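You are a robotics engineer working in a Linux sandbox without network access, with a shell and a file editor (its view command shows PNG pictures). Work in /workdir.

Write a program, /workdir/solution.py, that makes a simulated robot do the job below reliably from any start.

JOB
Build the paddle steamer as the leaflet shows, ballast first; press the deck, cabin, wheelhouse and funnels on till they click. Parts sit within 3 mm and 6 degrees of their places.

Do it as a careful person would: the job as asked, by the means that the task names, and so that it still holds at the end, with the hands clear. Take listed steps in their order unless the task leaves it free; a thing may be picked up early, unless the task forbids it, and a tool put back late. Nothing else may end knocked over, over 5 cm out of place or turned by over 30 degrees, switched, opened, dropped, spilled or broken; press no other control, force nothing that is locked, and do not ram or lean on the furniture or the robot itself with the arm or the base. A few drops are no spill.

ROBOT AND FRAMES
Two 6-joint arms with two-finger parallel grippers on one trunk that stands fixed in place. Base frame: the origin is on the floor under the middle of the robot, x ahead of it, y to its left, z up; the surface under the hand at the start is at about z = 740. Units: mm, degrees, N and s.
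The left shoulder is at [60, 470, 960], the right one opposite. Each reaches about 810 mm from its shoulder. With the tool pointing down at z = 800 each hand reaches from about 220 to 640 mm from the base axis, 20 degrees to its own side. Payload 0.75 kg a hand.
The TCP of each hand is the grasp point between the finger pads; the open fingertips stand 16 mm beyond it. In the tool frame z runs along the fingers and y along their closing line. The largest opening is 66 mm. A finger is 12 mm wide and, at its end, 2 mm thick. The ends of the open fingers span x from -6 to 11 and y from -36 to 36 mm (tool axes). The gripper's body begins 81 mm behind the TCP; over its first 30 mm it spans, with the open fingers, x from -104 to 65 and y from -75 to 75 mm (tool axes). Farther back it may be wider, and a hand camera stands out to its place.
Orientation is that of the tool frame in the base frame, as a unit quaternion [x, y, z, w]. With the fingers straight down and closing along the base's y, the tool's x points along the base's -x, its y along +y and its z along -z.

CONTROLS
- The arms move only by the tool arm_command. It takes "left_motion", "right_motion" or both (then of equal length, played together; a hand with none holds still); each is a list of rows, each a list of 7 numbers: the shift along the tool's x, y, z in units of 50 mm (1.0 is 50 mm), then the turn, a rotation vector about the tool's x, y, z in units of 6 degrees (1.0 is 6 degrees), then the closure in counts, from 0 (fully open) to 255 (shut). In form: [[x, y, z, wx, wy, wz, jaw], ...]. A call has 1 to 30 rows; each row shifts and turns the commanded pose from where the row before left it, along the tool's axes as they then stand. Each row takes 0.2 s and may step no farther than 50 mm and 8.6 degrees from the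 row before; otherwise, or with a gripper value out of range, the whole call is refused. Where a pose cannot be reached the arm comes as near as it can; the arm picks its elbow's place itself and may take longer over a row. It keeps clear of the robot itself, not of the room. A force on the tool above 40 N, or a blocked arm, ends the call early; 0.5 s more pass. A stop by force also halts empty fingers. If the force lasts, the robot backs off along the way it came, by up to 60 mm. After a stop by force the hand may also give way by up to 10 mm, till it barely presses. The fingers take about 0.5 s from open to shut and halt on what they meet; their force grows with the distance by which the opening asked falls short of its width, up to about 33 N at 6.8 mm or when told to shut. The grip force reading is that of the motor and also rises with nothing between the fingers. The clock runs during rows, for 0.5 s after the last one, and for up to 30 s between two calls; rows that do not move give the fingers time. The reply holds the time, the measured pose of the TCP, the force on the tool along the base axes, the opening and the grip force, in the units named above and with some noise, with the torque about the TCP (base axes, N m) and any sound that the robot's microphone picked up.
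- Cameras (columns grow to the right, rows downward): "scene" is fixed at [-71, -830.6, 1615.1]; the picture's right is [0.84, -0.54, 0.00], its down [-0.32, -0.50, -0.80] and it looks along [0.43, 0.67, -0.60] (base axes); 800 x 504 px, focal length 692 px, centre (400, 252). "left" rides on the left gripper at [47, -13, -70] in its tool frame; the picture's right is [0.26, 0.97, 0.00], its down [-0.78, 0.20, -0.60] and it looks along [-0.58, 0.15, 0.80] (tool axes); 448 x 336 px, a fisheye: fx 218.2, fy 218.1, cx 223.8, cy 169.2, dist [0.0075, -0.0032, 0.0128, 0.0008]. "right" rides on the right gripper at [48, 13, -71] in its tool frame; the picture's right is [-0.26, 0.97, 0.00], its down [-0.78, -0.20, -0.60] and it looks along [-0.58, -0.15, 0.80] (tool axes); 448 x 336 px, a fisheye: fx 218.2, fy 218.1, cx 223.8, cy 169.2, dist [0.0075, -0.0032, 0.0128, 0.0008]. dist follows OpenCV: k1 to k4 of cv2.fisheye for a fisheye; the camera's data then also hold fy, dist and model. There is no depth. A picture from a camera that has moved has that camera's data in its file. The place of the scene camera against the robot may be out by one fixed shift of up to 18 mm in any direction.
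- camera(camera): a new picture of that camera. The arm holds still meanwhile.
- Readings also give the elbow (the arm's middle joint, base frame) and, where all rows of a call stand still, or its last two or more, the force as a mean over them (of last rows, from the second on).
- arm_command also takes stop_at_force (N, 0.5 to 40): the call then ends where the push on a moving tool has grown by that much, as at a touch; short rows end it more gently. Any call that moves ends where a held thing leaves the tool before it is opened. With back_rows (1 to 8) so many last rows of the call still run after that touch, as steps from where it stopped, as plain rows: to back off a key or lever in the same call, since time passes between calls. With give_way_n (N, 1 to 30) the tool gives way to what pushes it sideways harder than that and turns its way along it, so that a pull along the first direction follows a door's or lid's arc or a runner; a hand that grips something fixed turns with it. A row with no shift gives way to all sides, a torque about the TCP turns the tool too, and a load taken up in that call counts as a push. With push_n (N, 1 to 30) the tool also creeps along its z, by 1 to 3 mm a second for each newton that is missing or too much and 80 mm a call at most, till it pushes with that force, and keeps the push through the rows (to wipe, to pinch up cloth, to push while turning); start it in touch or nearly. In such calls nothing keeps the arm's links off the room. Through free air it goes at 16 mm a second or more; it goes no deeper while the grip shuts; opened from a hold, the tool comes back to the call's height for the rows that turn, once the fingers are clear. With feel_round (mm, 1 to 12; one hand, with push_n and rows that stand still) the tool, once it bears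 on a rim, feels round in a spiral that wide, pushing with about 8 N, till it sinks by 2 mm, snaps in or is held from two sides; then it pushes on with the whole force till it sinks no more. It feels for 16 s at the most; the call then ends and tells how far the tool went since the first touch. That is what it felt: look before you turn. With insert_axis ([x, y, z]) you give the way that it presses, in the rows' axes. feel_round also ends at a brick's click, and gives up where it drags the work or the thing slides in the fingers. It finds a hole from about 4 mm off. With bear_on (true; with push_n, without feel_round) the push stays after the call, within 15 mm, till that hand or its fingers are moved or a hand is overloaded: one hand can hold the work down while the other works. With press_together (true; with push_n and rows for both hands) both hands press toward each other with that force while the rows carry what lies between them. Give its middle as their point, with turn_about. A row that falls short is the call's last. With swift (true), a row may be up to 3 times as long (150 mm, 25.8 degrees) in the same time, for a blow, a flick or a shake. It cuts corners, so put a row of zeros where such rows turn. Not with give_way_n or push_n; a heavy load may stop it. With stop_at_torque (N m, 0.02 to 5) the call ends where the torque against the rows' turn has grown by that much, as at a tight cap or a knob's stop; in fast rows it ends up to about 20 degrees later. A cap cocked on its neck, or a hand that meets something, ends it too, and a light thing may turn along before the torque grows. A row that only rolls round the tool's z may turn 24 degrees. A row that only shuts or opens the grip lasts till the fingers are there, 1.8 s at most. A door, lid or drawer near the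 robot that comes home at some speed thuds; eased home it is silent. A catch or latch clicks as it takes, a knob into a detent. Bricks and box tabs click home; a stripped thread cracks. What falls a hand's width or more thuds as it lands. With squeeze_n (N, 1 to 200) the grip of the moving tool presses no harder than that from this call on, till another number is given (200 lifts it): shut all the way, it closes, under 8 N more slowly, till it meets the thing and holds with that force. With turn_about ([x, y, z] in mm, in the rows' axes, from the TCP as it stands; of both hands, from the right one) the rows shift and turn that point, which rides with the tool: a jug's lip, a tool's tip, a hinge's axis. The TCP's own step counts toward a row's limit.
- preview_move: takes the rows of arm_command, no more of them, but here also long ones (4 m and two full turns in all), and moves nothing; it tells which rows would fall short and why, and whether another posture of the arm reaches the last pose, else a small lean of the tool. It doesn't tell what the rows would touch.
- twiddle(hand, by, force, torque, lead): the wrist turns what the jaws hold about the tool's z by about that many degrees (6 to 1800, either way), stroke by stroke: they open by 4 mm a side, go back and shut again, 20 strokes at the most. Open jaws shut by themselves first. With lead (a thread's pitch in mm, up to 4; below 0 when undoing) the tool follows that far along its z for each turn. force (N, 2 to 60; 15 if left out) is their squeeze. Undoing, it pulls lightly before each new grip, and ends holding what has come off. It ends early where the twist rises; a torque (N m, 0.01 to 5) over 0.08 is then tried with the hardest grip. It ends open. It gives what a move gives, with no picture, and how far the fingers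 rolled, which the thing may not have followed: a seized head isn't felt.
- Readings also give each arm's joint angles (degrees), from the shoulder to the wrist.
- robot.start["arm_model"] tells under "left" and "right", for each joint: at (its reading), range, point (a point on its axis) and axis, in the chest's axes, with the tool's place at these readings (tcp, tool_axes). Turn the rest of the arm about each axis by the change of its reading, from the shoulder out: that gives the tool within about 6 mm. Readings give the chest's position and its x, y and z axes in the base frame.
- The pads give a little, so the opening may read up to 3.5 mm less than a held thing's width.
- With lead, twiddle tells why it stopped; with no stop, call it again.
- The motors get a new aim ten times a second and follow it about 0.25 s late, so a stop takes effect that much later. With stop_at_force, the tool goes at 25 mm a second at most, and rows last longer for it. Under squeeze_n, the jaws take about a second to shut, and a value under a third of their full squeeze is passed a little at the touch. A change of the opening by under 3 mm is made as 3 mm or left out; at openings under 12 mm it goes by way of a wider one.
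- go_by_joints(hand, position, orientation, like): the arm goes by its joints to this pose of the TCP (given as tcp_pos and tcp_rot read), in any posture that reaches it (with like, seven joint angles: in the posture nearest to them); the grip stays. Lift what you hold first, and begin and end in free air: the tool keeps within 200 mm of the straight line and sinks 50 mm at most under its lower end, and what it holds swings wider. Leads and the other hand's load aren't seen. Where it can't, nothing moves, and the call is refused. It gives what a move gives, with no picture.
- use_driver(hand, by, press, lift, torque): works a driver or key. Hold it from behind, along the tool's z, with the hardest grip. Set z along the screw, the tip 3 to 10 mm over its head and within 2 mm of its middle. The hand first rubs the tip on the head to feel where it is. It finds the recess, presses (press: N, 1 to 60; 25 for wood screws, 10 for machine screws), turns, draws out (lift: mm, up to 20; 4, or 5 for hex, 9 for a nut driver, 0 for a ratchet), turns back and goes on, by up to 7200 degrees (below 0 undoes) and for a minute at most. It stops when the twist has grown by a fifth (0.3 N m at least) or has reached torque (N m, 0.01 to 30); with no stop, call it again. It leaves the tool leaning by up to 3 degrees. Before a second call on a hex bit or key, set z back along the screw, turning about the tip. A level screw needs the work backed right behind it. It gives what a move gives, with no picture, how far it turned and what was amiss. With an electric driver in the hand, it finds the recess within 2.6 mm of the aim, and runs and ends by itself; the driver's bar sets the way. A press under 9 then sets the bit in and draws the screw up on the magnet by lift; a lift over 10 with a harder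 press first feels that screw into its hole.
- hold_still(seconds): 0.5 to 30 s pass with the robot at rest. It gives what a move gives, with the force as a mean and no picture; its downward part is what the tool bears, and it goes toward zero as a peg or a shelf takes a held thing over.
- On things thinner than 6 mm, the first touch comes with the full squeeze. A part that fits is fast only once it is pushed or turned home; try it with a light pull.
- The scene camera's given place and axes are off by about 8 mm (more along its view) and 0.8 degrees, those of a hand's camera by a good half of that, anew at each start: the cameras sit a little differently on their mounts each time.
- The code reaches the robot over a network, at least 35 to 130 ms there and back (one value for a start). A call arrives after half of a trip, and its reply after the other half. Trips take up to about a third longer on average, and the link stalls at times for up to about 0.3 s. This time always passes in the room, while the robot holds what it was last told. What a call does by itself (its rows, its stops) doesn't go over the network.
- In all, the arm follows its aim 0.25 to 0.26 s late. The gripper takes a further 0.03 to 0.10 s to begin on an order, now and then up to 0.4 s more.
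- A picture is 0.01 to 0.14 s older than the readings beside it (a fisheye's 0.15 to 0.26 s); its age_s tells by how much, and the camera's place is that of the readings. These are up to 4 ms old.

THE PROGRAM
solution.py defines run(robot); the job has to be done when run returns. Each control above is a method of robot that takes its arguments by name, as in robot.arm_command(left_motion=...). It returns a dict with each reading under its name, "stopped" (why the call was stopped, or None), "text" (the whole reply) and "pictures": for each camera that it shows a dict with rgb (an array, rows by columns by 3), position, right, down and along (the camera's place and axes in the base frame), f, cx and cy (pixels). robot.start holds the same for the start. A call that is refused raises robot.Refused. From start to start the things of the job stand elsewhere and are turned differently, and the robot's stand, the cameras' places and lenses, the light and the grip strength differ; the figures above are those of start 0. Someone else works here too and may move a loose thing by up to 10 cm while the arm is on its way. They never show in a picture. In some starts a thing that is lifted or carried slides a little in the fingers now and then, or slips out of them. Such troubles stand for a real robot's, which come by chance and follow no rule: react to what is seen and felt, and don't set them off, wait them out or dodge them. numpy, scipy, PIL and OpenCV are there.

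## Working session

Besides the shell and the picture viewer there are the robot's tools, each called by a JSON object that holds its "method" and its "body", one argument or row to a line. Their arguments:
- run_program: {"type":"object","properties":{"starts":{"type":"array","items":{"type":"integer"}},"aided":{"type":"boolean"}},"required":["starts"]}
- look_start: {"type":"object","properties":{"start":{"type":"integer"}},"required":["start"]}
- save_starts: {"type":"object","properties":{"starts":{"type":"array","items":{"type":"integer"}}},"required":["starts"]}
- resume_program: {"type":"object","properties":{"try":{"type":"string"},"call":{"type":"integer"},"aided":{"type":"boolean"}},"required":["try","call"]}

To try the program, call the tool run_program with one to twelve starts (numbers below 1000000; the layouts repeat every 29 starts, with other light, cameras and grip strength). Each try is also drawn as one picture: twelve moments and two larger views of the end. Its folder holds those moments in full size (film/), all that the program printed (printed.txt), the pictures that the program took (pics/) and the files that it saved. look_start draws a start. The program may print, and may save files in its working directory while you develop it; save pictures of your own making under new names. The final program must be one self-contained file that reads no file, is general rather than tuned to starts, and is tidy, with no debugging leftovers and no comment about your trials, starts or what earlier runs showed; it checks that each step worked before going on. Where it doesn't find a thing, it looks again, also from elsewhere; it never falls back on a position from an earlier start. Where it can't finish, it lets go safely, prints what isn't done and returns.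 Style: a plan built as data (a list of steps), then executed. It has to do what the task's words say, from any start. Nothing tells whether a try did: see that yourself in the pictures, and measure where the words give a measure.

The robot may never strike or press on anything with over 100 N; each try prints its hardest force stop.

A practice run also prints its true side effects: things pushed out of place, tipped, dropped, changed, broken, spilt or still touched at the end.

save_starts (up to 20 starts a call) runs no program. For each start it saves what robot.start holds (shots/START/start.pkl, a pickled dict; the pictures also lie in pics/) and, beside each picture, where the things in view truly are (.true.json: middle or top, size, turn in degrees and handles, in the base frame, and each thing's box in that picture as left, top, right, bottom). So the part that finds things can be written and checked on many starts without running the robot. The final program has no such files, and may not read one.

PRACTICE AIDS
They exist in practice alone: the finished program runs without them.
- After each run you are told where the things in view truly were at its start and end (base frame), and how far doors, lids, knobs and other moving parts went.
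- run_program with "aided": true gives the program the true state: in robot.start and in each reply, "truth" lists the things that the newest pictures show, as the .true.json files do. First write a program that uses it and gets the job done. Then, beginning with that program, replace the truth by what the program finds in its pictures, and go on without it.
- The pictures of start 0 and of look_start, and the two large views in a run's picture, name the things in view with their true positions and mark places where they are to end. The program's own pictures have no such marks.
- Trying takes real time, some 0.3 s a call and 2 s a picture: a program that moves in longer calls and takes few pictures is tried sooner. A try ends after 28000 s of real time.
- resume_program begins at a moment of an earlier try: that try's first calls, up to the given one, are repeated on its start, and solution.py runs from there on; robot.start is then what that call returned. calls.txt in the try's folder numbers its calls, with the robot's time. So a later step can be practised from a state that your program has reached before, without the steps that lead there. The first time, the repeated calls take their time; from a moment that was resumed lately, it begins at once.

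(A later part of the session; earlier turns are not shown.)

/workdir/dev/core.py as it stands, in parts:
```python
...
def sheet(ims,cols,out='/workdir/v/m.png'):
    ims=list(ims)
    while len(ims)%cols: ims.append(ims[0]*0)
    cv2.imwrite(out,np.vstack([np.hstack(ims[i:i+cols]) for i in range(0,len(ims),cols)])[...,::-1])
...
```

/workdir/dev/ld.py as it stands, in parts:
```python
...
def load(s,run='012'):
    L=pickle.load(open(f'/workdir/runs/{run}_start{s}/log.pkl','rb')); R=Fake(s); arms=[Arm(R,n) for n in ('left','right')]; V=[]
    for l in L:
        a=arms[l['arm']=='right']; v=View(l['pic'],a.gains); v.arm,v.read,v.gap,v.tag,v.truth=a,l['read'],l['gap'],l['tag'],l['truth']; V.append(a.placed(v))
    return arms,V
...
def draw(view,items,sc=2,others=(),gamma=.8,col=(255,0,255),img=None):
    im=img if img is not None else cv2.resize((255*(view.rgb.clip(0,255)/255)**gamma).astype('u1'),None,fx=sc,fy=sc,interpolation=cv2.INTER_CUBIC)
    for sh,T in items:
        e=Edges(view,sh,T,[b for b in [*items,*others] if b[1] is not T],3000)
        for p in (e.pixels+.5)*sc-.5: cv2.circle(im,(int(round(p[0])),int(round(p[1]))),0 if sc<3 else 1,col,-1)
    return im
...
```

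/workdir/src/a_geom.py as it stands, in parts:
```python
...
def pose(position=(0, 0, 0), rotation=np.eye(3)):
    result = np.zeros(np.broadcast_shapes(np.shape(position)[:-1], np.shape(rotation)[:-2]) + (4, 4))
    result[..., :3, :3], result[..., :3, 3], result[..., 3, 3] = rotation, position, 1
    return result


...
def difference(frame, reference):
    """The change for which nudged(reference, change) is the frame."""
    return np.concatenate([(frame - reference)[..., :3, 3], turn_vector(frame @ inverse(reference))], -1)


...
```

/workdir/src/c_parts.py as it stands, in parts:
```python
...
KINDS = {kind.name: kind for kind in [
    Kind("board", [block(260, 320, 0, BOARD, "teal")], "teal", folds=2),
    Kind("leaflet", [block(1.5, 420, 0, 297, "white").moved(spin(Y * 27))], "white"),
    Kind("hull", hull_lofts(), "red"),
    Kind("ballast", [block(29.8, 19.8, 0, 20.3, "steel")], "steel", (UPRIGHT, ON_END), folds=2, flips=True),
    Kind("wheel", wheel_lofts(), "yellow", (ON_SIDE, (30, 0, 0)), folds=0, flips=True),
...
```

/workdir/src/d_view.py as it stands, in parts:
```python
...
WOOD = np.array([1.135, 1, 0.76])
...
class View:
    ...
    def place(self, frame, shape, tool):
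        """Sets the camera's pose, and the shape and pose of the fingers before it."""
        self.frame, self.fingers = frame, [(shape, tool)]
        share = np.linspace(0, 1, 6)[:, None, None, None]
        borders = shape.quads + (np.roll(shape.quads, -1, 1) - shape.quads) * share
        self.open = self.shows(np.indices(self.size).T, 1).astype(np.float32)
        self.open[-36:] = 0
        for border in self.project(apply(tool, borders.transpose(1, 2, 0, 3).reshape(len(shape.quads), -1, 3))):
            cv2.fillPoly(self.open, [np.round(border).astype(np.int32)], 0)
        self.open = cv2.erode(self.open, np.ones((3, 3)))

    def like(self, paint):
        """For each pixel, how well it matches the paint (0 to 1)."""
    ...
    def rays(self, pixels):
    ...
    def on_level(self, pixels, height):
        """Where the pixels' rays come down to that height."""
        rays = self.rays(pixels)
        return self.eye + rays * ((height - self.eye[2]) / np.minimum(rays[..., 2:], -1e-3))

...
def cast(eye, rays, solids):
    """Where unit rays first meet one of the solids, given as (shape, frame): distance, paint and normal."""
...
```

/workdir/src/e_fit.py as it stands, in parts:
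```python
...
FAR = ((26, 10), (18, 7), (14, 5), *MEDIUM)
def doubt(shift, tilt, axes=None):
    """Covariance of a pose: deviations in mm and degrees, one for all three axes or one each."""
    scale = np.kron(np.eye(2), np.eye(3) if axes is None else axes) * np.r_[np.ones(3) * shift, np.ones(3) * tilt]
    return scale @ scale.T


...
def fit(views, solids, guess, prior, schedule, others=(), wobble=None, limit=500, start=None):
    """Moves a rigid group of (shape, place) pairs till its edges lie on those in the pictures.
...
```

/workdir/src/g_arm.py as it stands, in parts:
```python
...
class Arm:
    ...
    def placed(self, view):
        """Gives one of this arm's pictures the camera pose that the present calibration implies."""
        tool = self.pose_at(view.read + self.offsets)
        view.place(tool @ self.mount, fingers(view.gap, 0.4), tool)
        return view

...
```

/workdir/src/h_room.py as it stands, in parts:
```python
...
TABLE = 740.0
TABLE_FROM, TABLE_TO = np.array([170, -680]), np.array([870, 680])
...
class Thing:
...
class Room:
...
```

```bash
cd /workdir && sed -i 's/self.open = self.shows(np.indices(self.size).T, 1).astype(np.float32)/self.open = self.shows(np.indices(self.size).T, 1).astype(np.float32, order="C")/' src/d_view.py && cd dev; export OMP_NUM_THREADS=1 OPENBLAS_NUM_THREADS=1; python s0.py 2 1
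```

```text
2 left mount [ 2.02 -0.26  1.   -0.12  0.11  0.27] spot [518. -16.] 0.5
2 right mount [ 5.21  0.45 -1.63 -0.15 -0.17  0.18] spot [534.  16.] 1.8
  n 8 rms 0.5 max [0.3 0.8 0.5 1.  0.6 0.8 0.7 1.6] hull err [ 8.1  -0.55] 0.6 3.6
[[ 0.83 -0.1  -0.32 -1.7  -0.85  1.12  0.06 -0.09 -0.08  0.15  0.01 -0.05 -0.73]
 [-0.58 -0.17 -0.12  1.02 -1.36 -3.22  0.01 -0.01 -0.15  0.12 -0.   -0.05  0.71]]
  boards [(array([644.44, 297.03, 740.  ]), np.float64(78.6)), (array([ 544.05, -390.93,  739.99]), np.float64(89.1))] 4.3
  n 15 rms 0.58 max [0.4 0.7 0.8 1.2 0.8 0.8 0.6 1.2 1.  0.5 1.2 1.1 0.9 1.1 1.9] hull err [ 7.54 -1.22] 0.4 5.6
[[ 0.77  0.24 -0.6  -1.77 -0.78  1.26  0.16 -0.16 -0.15  0.14  0.07 -0.1   1.67]
 [-0.61  0.04 -0.2   1.1  -1.26 -3.05  0.01 -0.03 -0.26  0.16  0.02 -0.03  2.71]]
  leaflet [ 718.04 -101.67  740.01    0.01    0.75   -0.18] 6.6
1 left mount [ 3.92  0.65  6.48  0.26 -0.63 -0.13] spot [530. -12.] 0.4
1 right mount [ 2.52  1.57  0.73  0.46 -0.35  0.08] spot [530.  20.] 1.8
  n 8 rms 0.69 max [0.7 1.8 1.8 1.8 0.8 0.5 0.6 2.1] hull err [6.23 2.33] -0.0 3.4
[[ 0.69 -0.1   0.09 -0.17 -0.81  3.41 -0.11 -0.06 -0.02  0.05 -0.03  0.14 -0.05]
 [-1.38 -0.3  -0.02  3.44 -0.72 -1.65 -0.01 -0.01 -0.02  0.07 -0.06 -0.06 -0.09]]
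  boards [(array([649.52, 310.82, 739.99]), np.float64(93.1)), (array([ 545.02, -382.8 ,  740.  ]), np.float64(89.9))] 4.1
  n 14 rms 0.91 max [0.6 1.9 2.2 1.4 1.3 0.7 1.  2.5 2.9 2.9 1.5 1.4 1.  2.6] hull err [6.38 2.06] 0.2 5.4
[[ 0.7   0.04 -0.12 -0.23 -0.71  2.98 -0.19 -0.13 -0.07  0.08 -0.02  0.28  0.47]
 [-1.37 -0.01 -0.2   3.33 -0.69 -1.85 -0.04 -0.14 -0.15  0.05 -0.1  -0.05  2.27]]
  leaflet [717.41 -99.2  740.01   0.01   0.94   0.14] 6.3
```

```bash
cd /workdir/dev; export OMP_NUM_THREADS=1 OPENBLAS_NUM_THREADS=1; (python s0.py 8 10 14 > a.txt &  python s0.py 16 19 23 > b.txt; wait); cat a.txt b.txt | grep -v "n 8 \|n 7 " | cut -c1-170
```

```text
8 left mount [-6.85 -0.76  3.64 -0.32 -0.01 -0.14] spot [534.  16.] 0.4
8 right mount [-5.61  3.1  10.58  0.1  -0.31 -0.4 ] spot [522. 132.] 1.8
  n 5 rms 0.83 max [0.5 3.7 0.5 1.  0.1] hull err [  4.41 -10.17] -0.1 3.7
[[ 0.28 -0.21 -0.51 -2.88 -1.54  0.65  0.06 -0.02  0.04  0.51  0.06 -0.   -1.37]
 [ 0.15  0.16  0.12 -4.14  0.84 -3.04  0.   -0.   -0.    0.01  0.   -0.03 -0.16]]
  boards [(array([639.37, 401.88, 740.01]), np.float64(76.8)), (array([ 539.85, -295.26,  739.99]), np.float64(89.0))] 4.4
  n 10 rms 1.94 max [0.7 3.9 0.2 1.7 2.1 2.2 7.2 9.1 1.6 6. ] hull err [  2.71 -10.68] -0.2 6.0
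[[ 0.19 -0.18 -0.47 -3.   -1.46  0.74  0.13 -0.11 -0.07  0.38  0.07 -0.06 -0.34]
 [ 0.61  0.17 -0.25 -5.09  1.3  -2.41 -0.02 -0.31 -0.11  0.23  0.04  0.05  0.7 ]]
  leaflet [715.87 -14.42 740.02   0.02   0.73  -0.82] 7.2
10 left mount [ 3.99  0.82 -3.88 -0.76  0.32 -0.07] spot [430.  72.] 0.5
10 right mount [-2.52 -0.01  6.96  0.12 -0.71 -0.47] spot [434.  32.] 1.9
[[-0.1  -0.64  1.37  2.1  -2.34 -1.45  0.08 -0.13 -0.22 -0.03  0.08 -0.04  3.07]
 [-0.46 -0.25 -0.35  2.96 -3.23  5.21 -0.09 -0.    0.01  0.41 -0.1   0.05 -0.39]]
  boards [(array([646.  , 371.26, 739.98]), np.float64(88.7)), (array([ 553.48, -273.17,  739.99]), np.float64(89.4))] 4.2
  n 13 rms 1.34 max [4.3 4.9 5.7 3.  2.3 3.4 1.3 1.7 0.9 1.5 0.6 0.9 1.1] hull err [10.45  5.24] -0.4 5.7
[[ 0.01 -0.13  0.13  1.2  -2.34 -2.24  0.08 -0.34 -0.28 -0.05  0.12 -0.01  2.4 ]
 [-0.97 -0.54  0.3   3.21 -2.97  3.48 -0.1  -0.06 -0.09  0.27 -0.21 -0.01  1.97]]
  leaflet [721.72   3.06 740.01   0.04   1.09   0.04] 6.6
14 left mount [-5.19  3.69  5.1   0.29 -0.15 -0.27] spot [602. -36.] 0.4
14 right mount [-3.84 -1.61 -3.78 -0.14 -0.23 -0.12] spot [502.  56.] 1.8
[[ 1.69 -0.11 -0.46 -2.63  2.7   1.6   0.04 -0.04 -0.01  0.2   0.08  0.04 -1.19]
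 [ 0.92 -0.08  0.05 -1.68 -1.23 -0.28  0.01 -0.08 -0.03  0.18 -0.09 -0.09 -0.84]]
  boards [(array([623.11, 378.96, 740.01]), np.float64(88.7)), (array([ 544.63, -279.69,  739.99]), np.float64(90.8))] 4.3
  n 12 rms 1.36 max [2.2 2.8 1.2 4.3 1.3 3.3 2.7 1.9 1.1 6.7 1.8 1.3] hull err [0.53 2.86] 0.7 5.8
[[ 1.69 -0.13 -0.36 -2.79  2.65  2.27  0.09 -0.1  -0.07  0.17  0.09  0.02 -0.59]
 [ 1.21  0.09 -0.19 -2.61 -0.92  1.03  0.09 -0.21 -0.14  0.21  0.11  0.    1.25]]
  leaflet [711.56   3.32 740.02   0.01   1.32   0.56] 6.7
16 left mount [-0.7  -2.47  2.8  -0.67 -0.29  0.34] spot [458. -64.] 0.4
16 right mount [-0.31 -0.29  3.75 -0.36 -0.1   0.5 ] spot [450.   0.] 1.9
[[ 0.17  0.04 -0.77 -0.11  1.23  1.86 -0.04 -0.18 -0.04  0.17  0.19  0.2  -1.99]
 [ 1.26 -0.06  0.02 -3.65 -0.48  3.02 -0.1  -0.06 -0.05  0.05  0.01  0.14 -0.03]]
  boards [(array([633.73, 265.7 , 740.01]), np.float64(87.4)), (array([ 540.89, -386.86,  740.  ]), np.float64(89.1))] 4.2
  n 13 rms 1.21 max [2.2 1.7 0.8 4.5 1.  1.4 4.1 1.  1.8 1.2 3.3 3.4 2.1] hull err [0.94 1.34] -0.0 5.6
[[ 0.18 -0.14 -0.37  0.17  1.43  0.23  0.03 -0.09 -0.03  0.19  0.12  0.05 -0.62]
 [ 1.43  0.3   0.09 -3.51 -1.2   1.76 -0.08 -0.26 -0.21 -0.    0.04  0.14  4.06]]
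  leaflet [711.87 -98.4  740.01   0.     0.92   0.07] 6.7
19 left mount [-0.18  1.44  3.7  -0.54 -0.12 -0.14] spot [514.  24.] 0.5
19 right mount [-0.04 -2.81 -5.13 -0.05 -0.    0.14] spot [498. 104.] 2.1
[[-0.32  0.17 -0.23  2.52 -0.6   0.66  0.05  0.01 -0.08  0.3   0.07  0.01  0.68]
 [ 0.32  0.02 -0.11 -0.24 -2.37  0.61  0.02 -0.08 -0.02  0.22  0.05  0.02 -0.61]]
  boards [(array([641.84, 383.34, 739.98]), np.float64(85.1))] 4.2
  n 9 rms 0.83 max [2.7 1.8 1.1 1.3 0.6 1.2 0.9 0.7 3.4] hull err [6.3  3.62] -0.0 5.0
[[-0.29  0.21 -0.29  2.51 -0.64  1.17  0.07 -0.09 -0.1   0.28  0.05 -0.01  0.8 ]
 [ 0.32  0.06 -0.17 -0.34 -2.38  1.04  0.01 -0.07 -0.02  0.24  0.08  0.05 -0.54]]
  leaflet [720.05   6.64 740.01  -0.     0.96   0.39] 5.8
23 left mount [-0.59 -2.33  2.77  0.22 -0.07 -0.11] spot [478. 168.] 0.3
23 right mount [-4.93  1.8   0.46 -0.1  -0.31 -0.08] spot [510. 148.] 1.7
[[-0.55 -0.1  -0.19  0.36 -1.8   2.77  0.04 -0.06 -0.13  0.18  0.03 -0.    0.24]
 [-0.23 -0.32  0.17 -0.76  0.26  2.02  0.   -0.11 -0.09  0.25  0.01  0.04  0.13]]
  boards [(array([647.08, 407.37, 740.  ]), np.float64(86.7)), (array([ 541.66, -287.12,  740.  ]), np.float64(89.6))] 4.1
  n 14 rms 1.05 max [1.1 4.6 1.7 0.8 1.2 1.8 1.8 1.  2.1 0.5 1.9 1.6 0.8 4.5] hull err [ 5.64 -4.22] -0.7 5.5
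[[-0.53 -0.03 -0.21  0.41 -1.83  3.01  0.07 -0.12 -0.18  0.21  0.03 -0.04  0.99]
 [-0.13 -0.21 -0.   -1.09  0.31  2.36 -0.01 -0.21 -0.22  0.17 -0.01  0.05  0.71]]
  leaflet [715.17  -2.9  740.01   0.04   0.47  -0.32] 6.4
```

View /workdir/v/m.png

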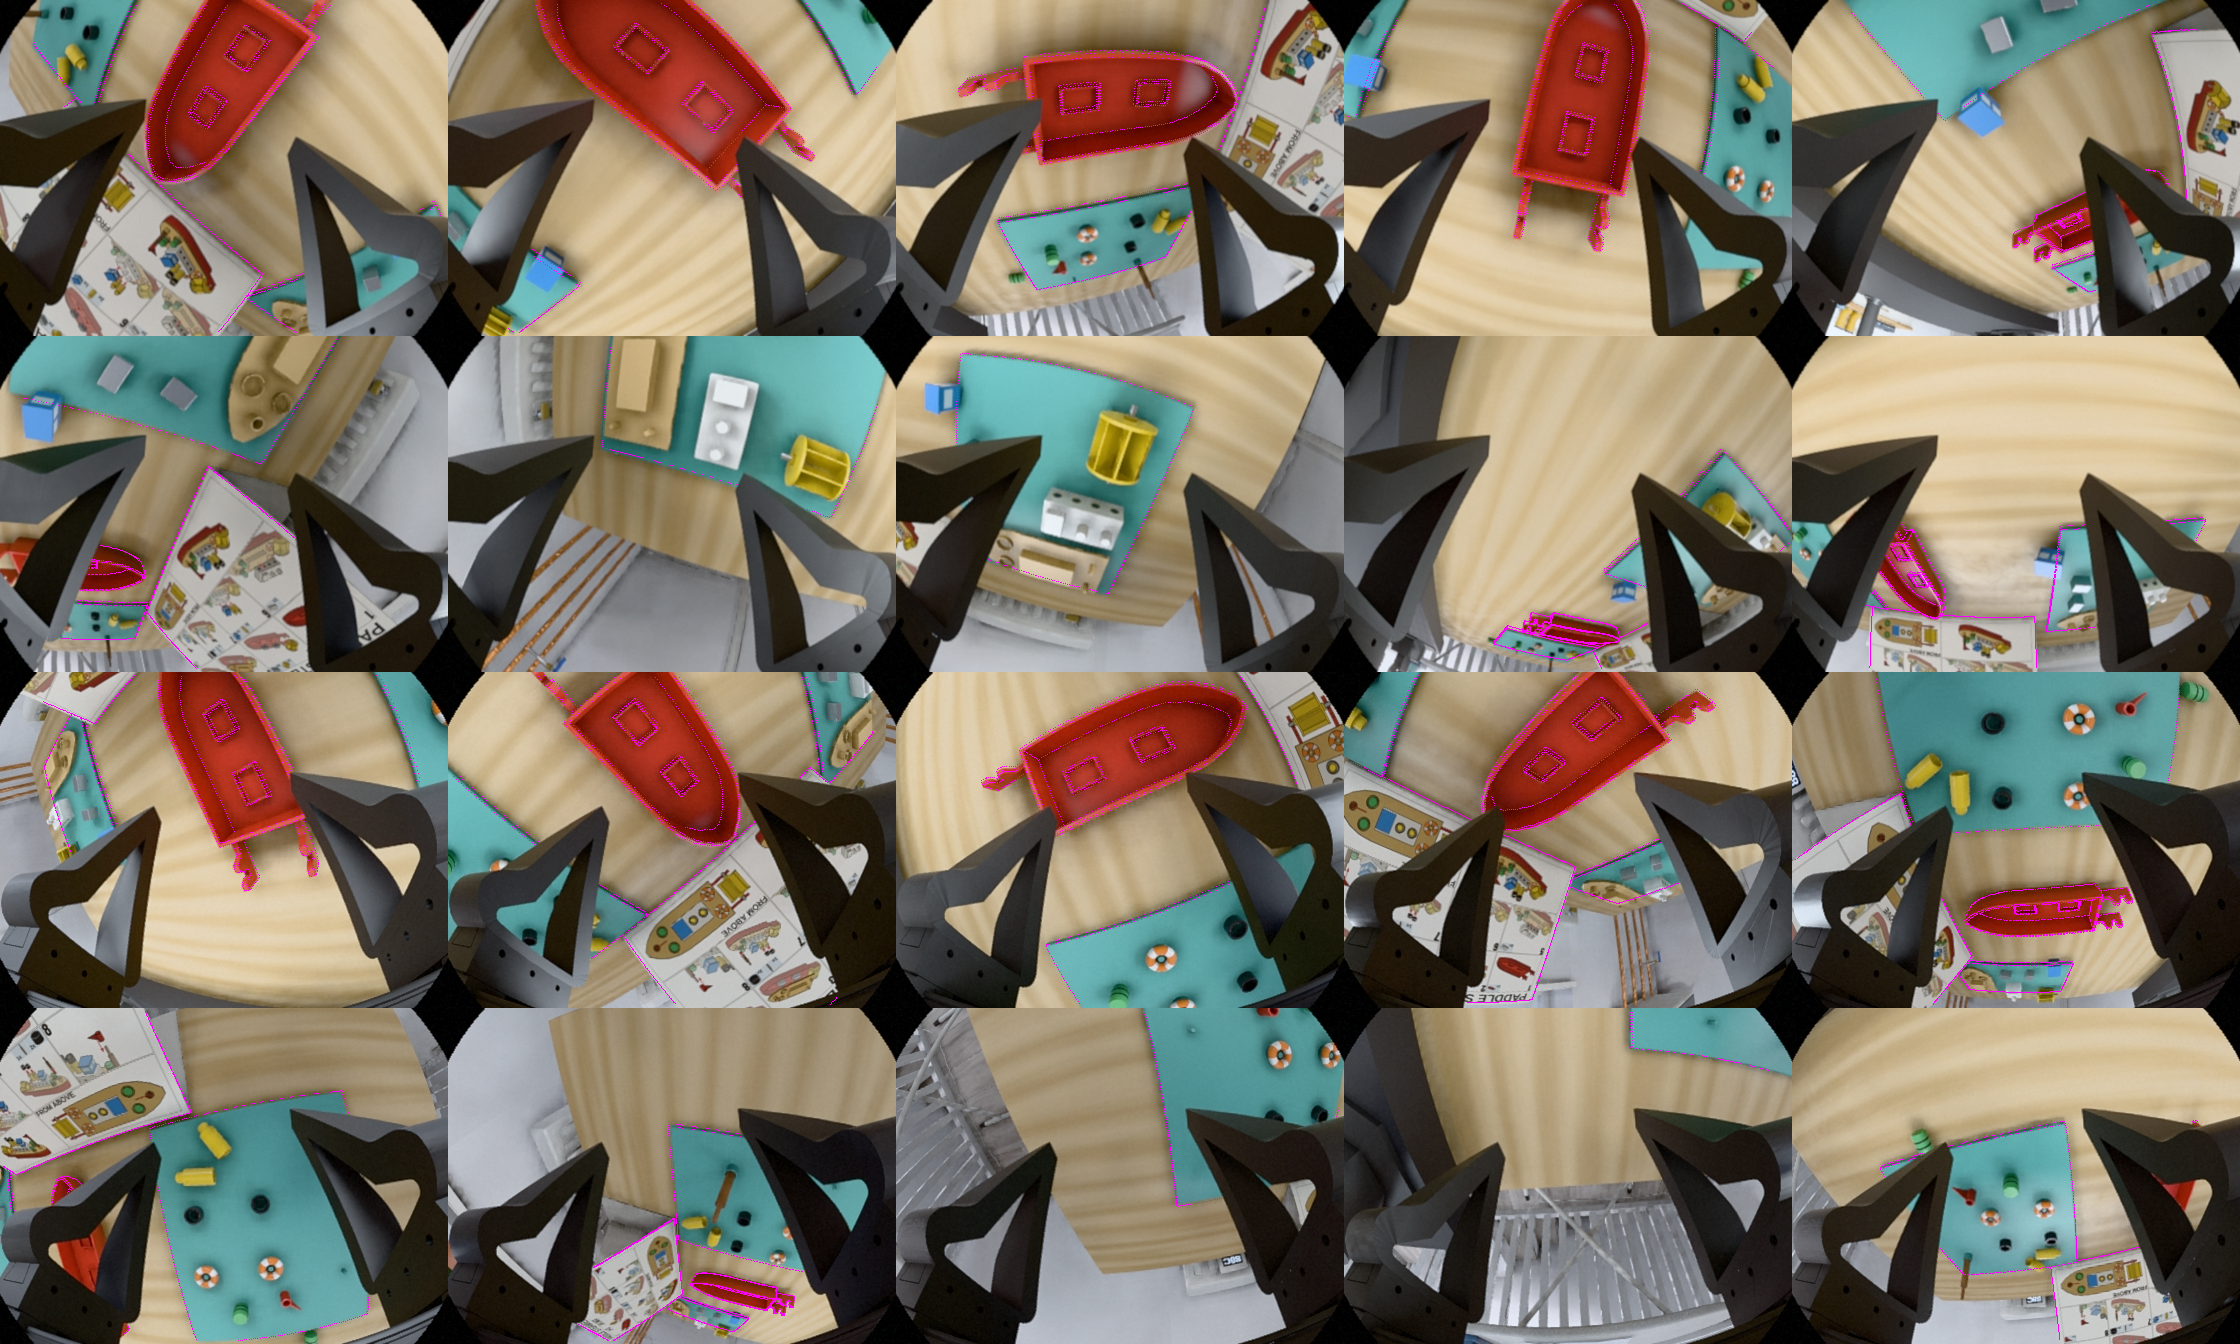

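```bash
cd /workdir/dev; export OMP_NUM_THREADS=1 OPENBLAS_NUM_THREADS=1; cat >> ld.py <<'E'
def loadcal(s):
    arms,V=load(s); C=pickle.load(open(f'cal{s}.pkl','rb')); room=Room()
    for a,(o,m) in zip(arms,C['arms']): a.offsets,a.mount=o,m
    [v.arm.placed(v) for v in V]
    room.boards=[Thing(KINDS['board'],f) for f in C['boards']]; room.leaflet=[Thing(KINDS['leaflet'],C['leaflet'])]; room.boat=[Thing(KINDS['hull'],C['hull'])]
    return arms,V,room
E
python - <<'E'
from ld import *
arms,V,room=loadcal(8); ims=[draw(v,[room.boat[0].solid],1,gamma=1) for v in V[10:14]]
for v in V[10:14]:
    f=fit([v],[(KINDS['hull'].shape,pose())],room.boat[0].frame,doubt(15,5),FAR); print(f.quality,f.length,difference(f.frame,room.boat[0].frame))
ims+=[(np.dstack([v.like('red')]*3)*255).astype('u1') for v in V[10:14]]
arms,V,room=loadcal(19); ims+=[v.rgb.clip(0,255).astype('u1') for v in V[14:18]]; print(arms[0].gains,arms[1].gains)
ims+=[(np.dstack([v.like('teal')]*3)*255).astype('u1') for v in V[14:18]]
v=V[14]; print([np.median(c[20:60,150:300]) for c in v.hsv])
sheet(ims,4)
E
```

```text
0.6064642033372133 1183.324360851102 [ 1.18 -0.4   0.98 -1.4  -0.23 -0.01]
0.6069047159851245 1080.0912304380247 [ 1.62 -1.62  0.56 -2.07 -0.88  0.11]
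0.5688991996434803 1281.5162288120282 [ 1.75 -2.09  1.31  0.37  0.34 -0.46]
0.5809121840096821 1262.8287828995399 [ 0.9   0.23  0.93 -0.6  -0.34  0.05]
[0.9  1.   1.12] [1.   1.   0.87]
[np.float32(153.16788), np.float32(0.4790309), np.float32(0.5786034)]
```

View /workdir/v/m.png

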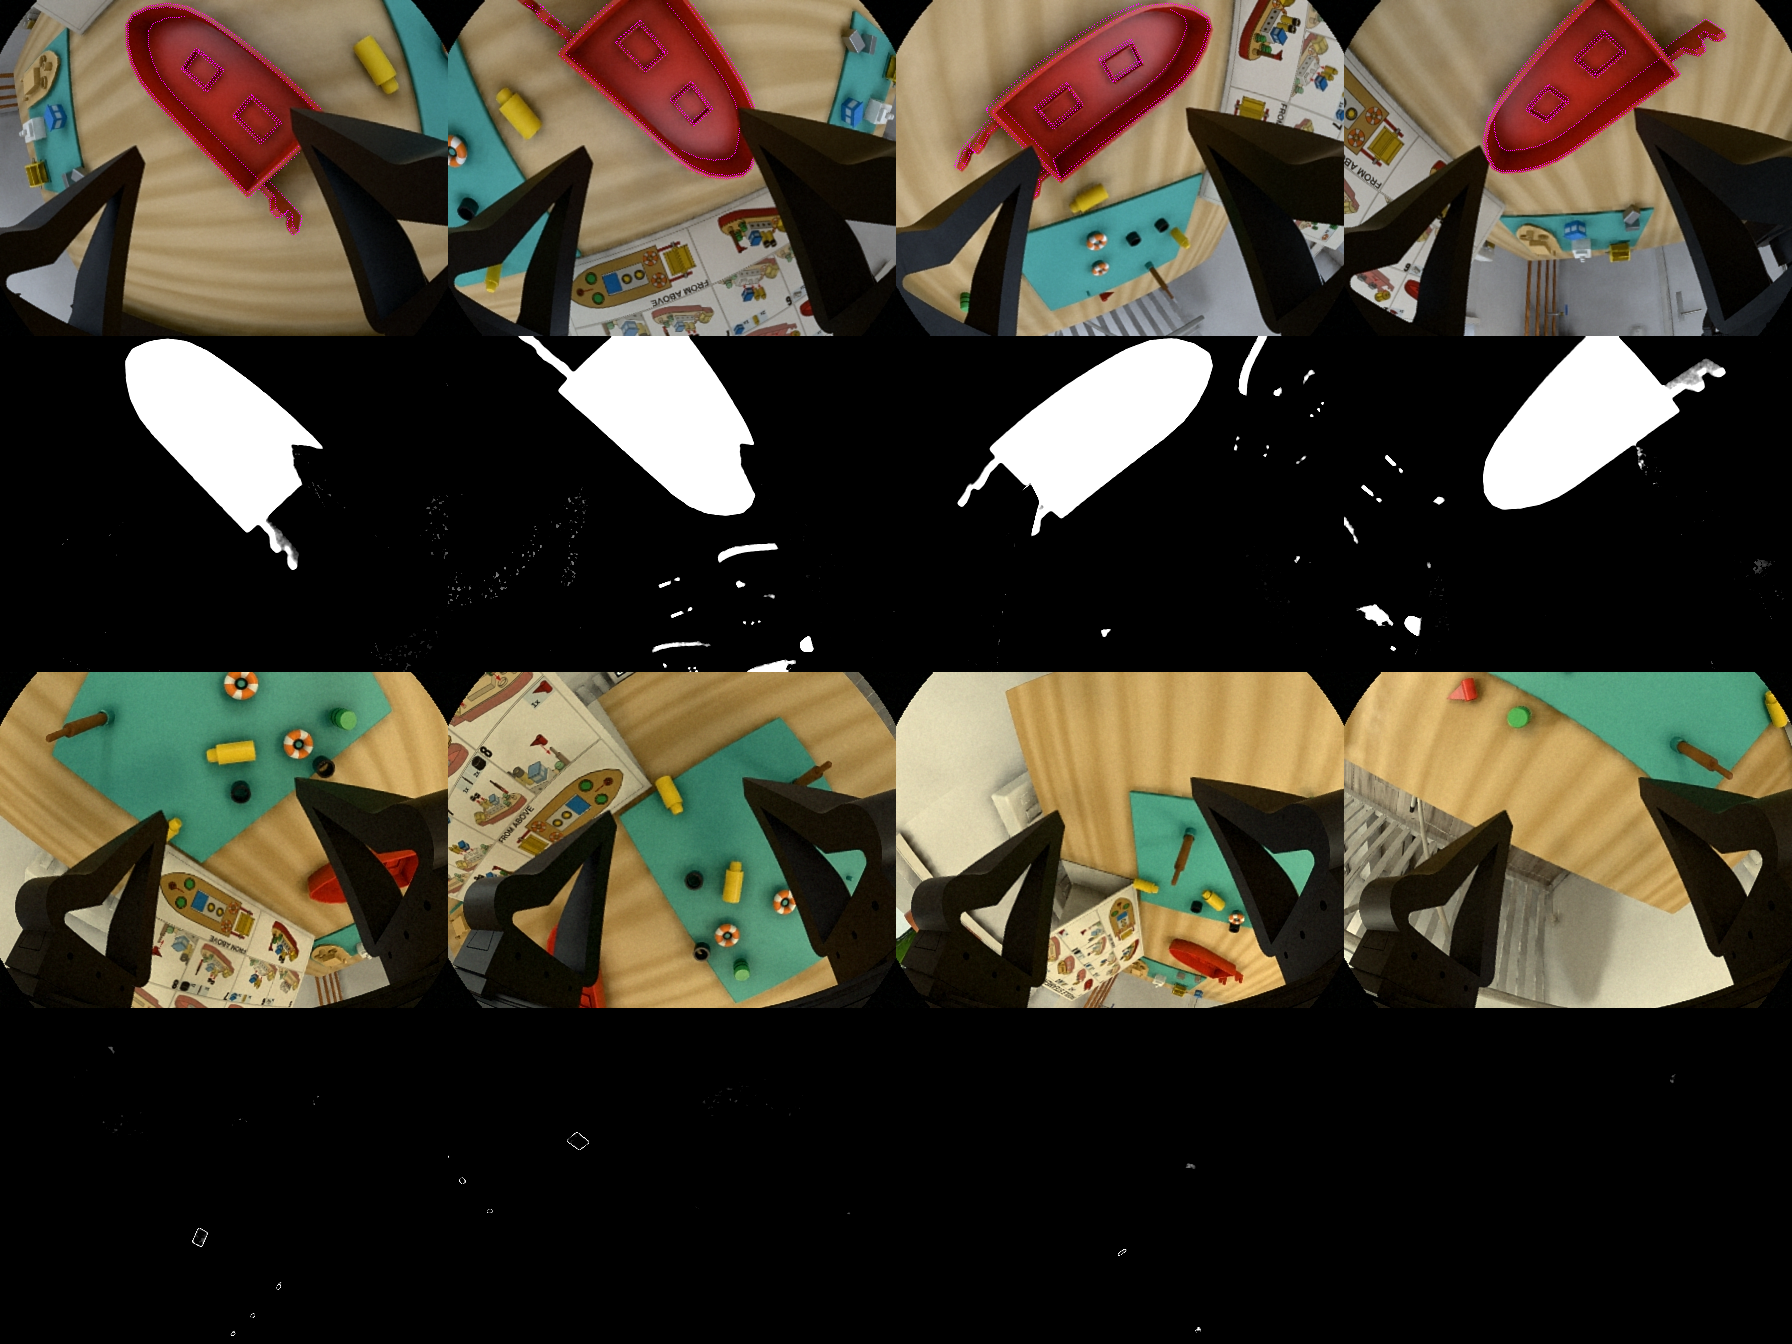

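```bash
cd /workdir/dev; export OMP_NUM_THREADS=1 OPENBLAS_NUM_THREADS=1; python - <<'E'
from ld import *
R=[]
for s in (1,2,8,10,14,16,19,23):
    arms,V,room=loadcal(s)
    for a in arms:
        W=[];T=[];P=[];G=[]
        for v in V:
            if v.arm is not a: continue
            rgb=v.rgb/a.gains; h,sa,va=cv2.split(cv2.cvtColor(rgb.astype('f4')/255,cv2.COLOR_RGB2HSV)); px=np.indices(v.size).T
            g=v.on_level(px,TABLE); ok=(v.open>0)&(g[...,:2]>TABLE_FROM+30).all(-1)&(g[...,:2]<TABLE_TO-[170,30]).all(-1)
            w=ok&(abs(h-40)<18)&(sa>.12)&(va>.3); t=ok&(abs(h-170)<35)&(sa>.2)&(va>.25)
            d,p,_=cast(v.eye,v.rays(px[::3,::3]).reshape(-1,3),[room.leaflet[0].solid]); m=np.isfinite(d)&(v.open[::3,::3].ravel()>0)
            W.append(rgb[w]);T.append(rgb[t]);P.append(rgb[::3,::3].reshape(-1,3)[m]); G.append(np.median(rgb[w]/rgb[w][:,1:2],0)[2])
        r=[np.median(np.vstack(x)/np.vstack(x)[:,1:2].clip(1),0)[[0,2]] for x in (W,T,P)]; R.append(np.log(np.ravel(r)))
        print(s,a.name,'wood',r[0],'teal',r[1],'paper',r[2],'start wood',(WOOD/a.gains)[[0,2]],'val',np.median(np.vstack(W)[:,1]).round(),np.array(G))
R=np.array(R).reshape(-1,3,2); print(np.exp(R.mean(0)),R.std(0)*100)
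for i in range(3): print(i,(R-R[:,i:i+1]).std(0).ravel()*100)
E
```

```text
1 left wood [1.22 0.61] teal [0.47 0.84] paper [1.11 0.81] start wood [1.21 0.64] val 139.0 [0.6  0.61 0.59 0.59 0.62 0.59 0.59 0.62 0.64 0.63]
1 right wood [1.24 0.61] teal [0.46 0.86] paper [1.1  0.83] start wood [1.21 0.65] val 131.0 [0.62 0.62 0.61 0.63 0.6  0.59 0.59 0.58 0.59 0.62]
2 left wood [1.22 0.71] teal [0.45 0.96] paper [1.07 0.94] start wood [1.19 0.73] val 130.0 [0.7  0.72 0.72 0.71 0.72 0.66 0.68 0.67 0.69 0.72]
2 right wood [1.2  0.72] teal [0.45 0.99] paper [1.07 0.95] start wood [1.19 0.74] val 131.0 [0.7  0.71 0.72 0.72 0.71 0.7  0.71 0.75 0.73 0.75]
8 left wood [1.19 0.72] teal [0.52 0.96] paper [1.07 0.91] start wood [1.18 0.73] val 157.0 [0.73 0.72 0.72 0.72 0.72 0.72 0.69 0.72 0.72 0.73]
8 right wood [1.26 0.68] teal [0.56 0.92] paper [1.13 0.87] start wood [1.24 0.7 ] val 143.0 [0.68 0.68 0.69 0.69 0.67 0.67 0.7  0.69 0.67 0.68]
10 left wood [1.19 0.7 ] teal [0.49 0.94] paper [1.09 0.86] start wood [1.18 0.72] val 151.0 [0.71 0.71 0.69 0.71 0.69 0.67 0.66 0.69 0.7  0.71]
10 right wood [1.19 0.71] teal [0.49 0.96] paper [1.08 0.88] start wood [1.17 0.73] val 151.0 [0.72 0.74 0.72 0.74 0.7  0.69 0.68 0.68 0.69 0.71]
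14 left wood [1.13 0.74] teal [0.48 0.98] paper [1.01 0.95] start wood [1.12 0.75] val 166.0 [0.72 0.73 0.74 0.73 0.73 0.69 0.68 0.72 0.75 0.76]
14 right wood [1.2  0.72] teal [0.51 0.96] paper [1.07 0.92] start wood [1.2  0.72] val 147.0 [0.72 0.71 0.72 0.71 0.7  0.69 0.72 0.72 0.71 0.72]
16 left wood [1.16 0.74] teal [0.53 0.98] paper [1.05 0.93] start wood [1.16 0.75] val 182.0 [0.75 0.75 0.75 0.76 0.74 0.72 0.75 0.72 0.73 0.75]
16 right wood [1.15 0.72] teal [0.54 0.96] paper [1.04 0.9 ] start wood [1.15 0.73] val 181.0 [0.71 0.73 0.73 0.73 0.72 0.72 0.71 0.72 0.73 0.73]
19 left wood [1.3  0.62] teal [0.5  0.86] paper [1.13 0.86] start wood [1.26 0.68] val 123.0 [0.59 0.61 0.62 0.63 0.63 0.62 0.57 0.64 0.63 0.62]
19 right wood [1.25 0.66] teal [0.5  0.91] paper [1.1  0.87] start wood [1.14 0.88] val 151.0 [0.63 0.65 0.65 0.62 0.63 0.65 0.68 0.69 0.67 0.66]
23 left wood [1.22 0.67] teal [0.48 0.91] paper [1.06 0.9 ] start wood [1.19 0.69] val 128.0 [0.62 0.68 0.67 0.66 0.65 0.66 0.61 0.67 0.68 0.69]
23 right wood [1.21 0.68] teal [0.49 0.93] paper [1.06 0.91] start wood [1.21 0.68] val 133.0 [0.68 0.66 0.67 0.66 0.66 0.67 0.69 0.69 0.69 0.7 ]
[[1.21 0.69]
 [0.5  0.93]
 [1.08 0.89]] [[3.42 6.27]
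 [5.62 4.77]
 [2.8  4.56]]
0 [0.   0.   6.75 1.95 1.57 3.62]
1 [6.75 1.95 0.   0.   6.02 2.42]
2 [1.57 3.62 6.02 2.42 0.   0.  ]
```

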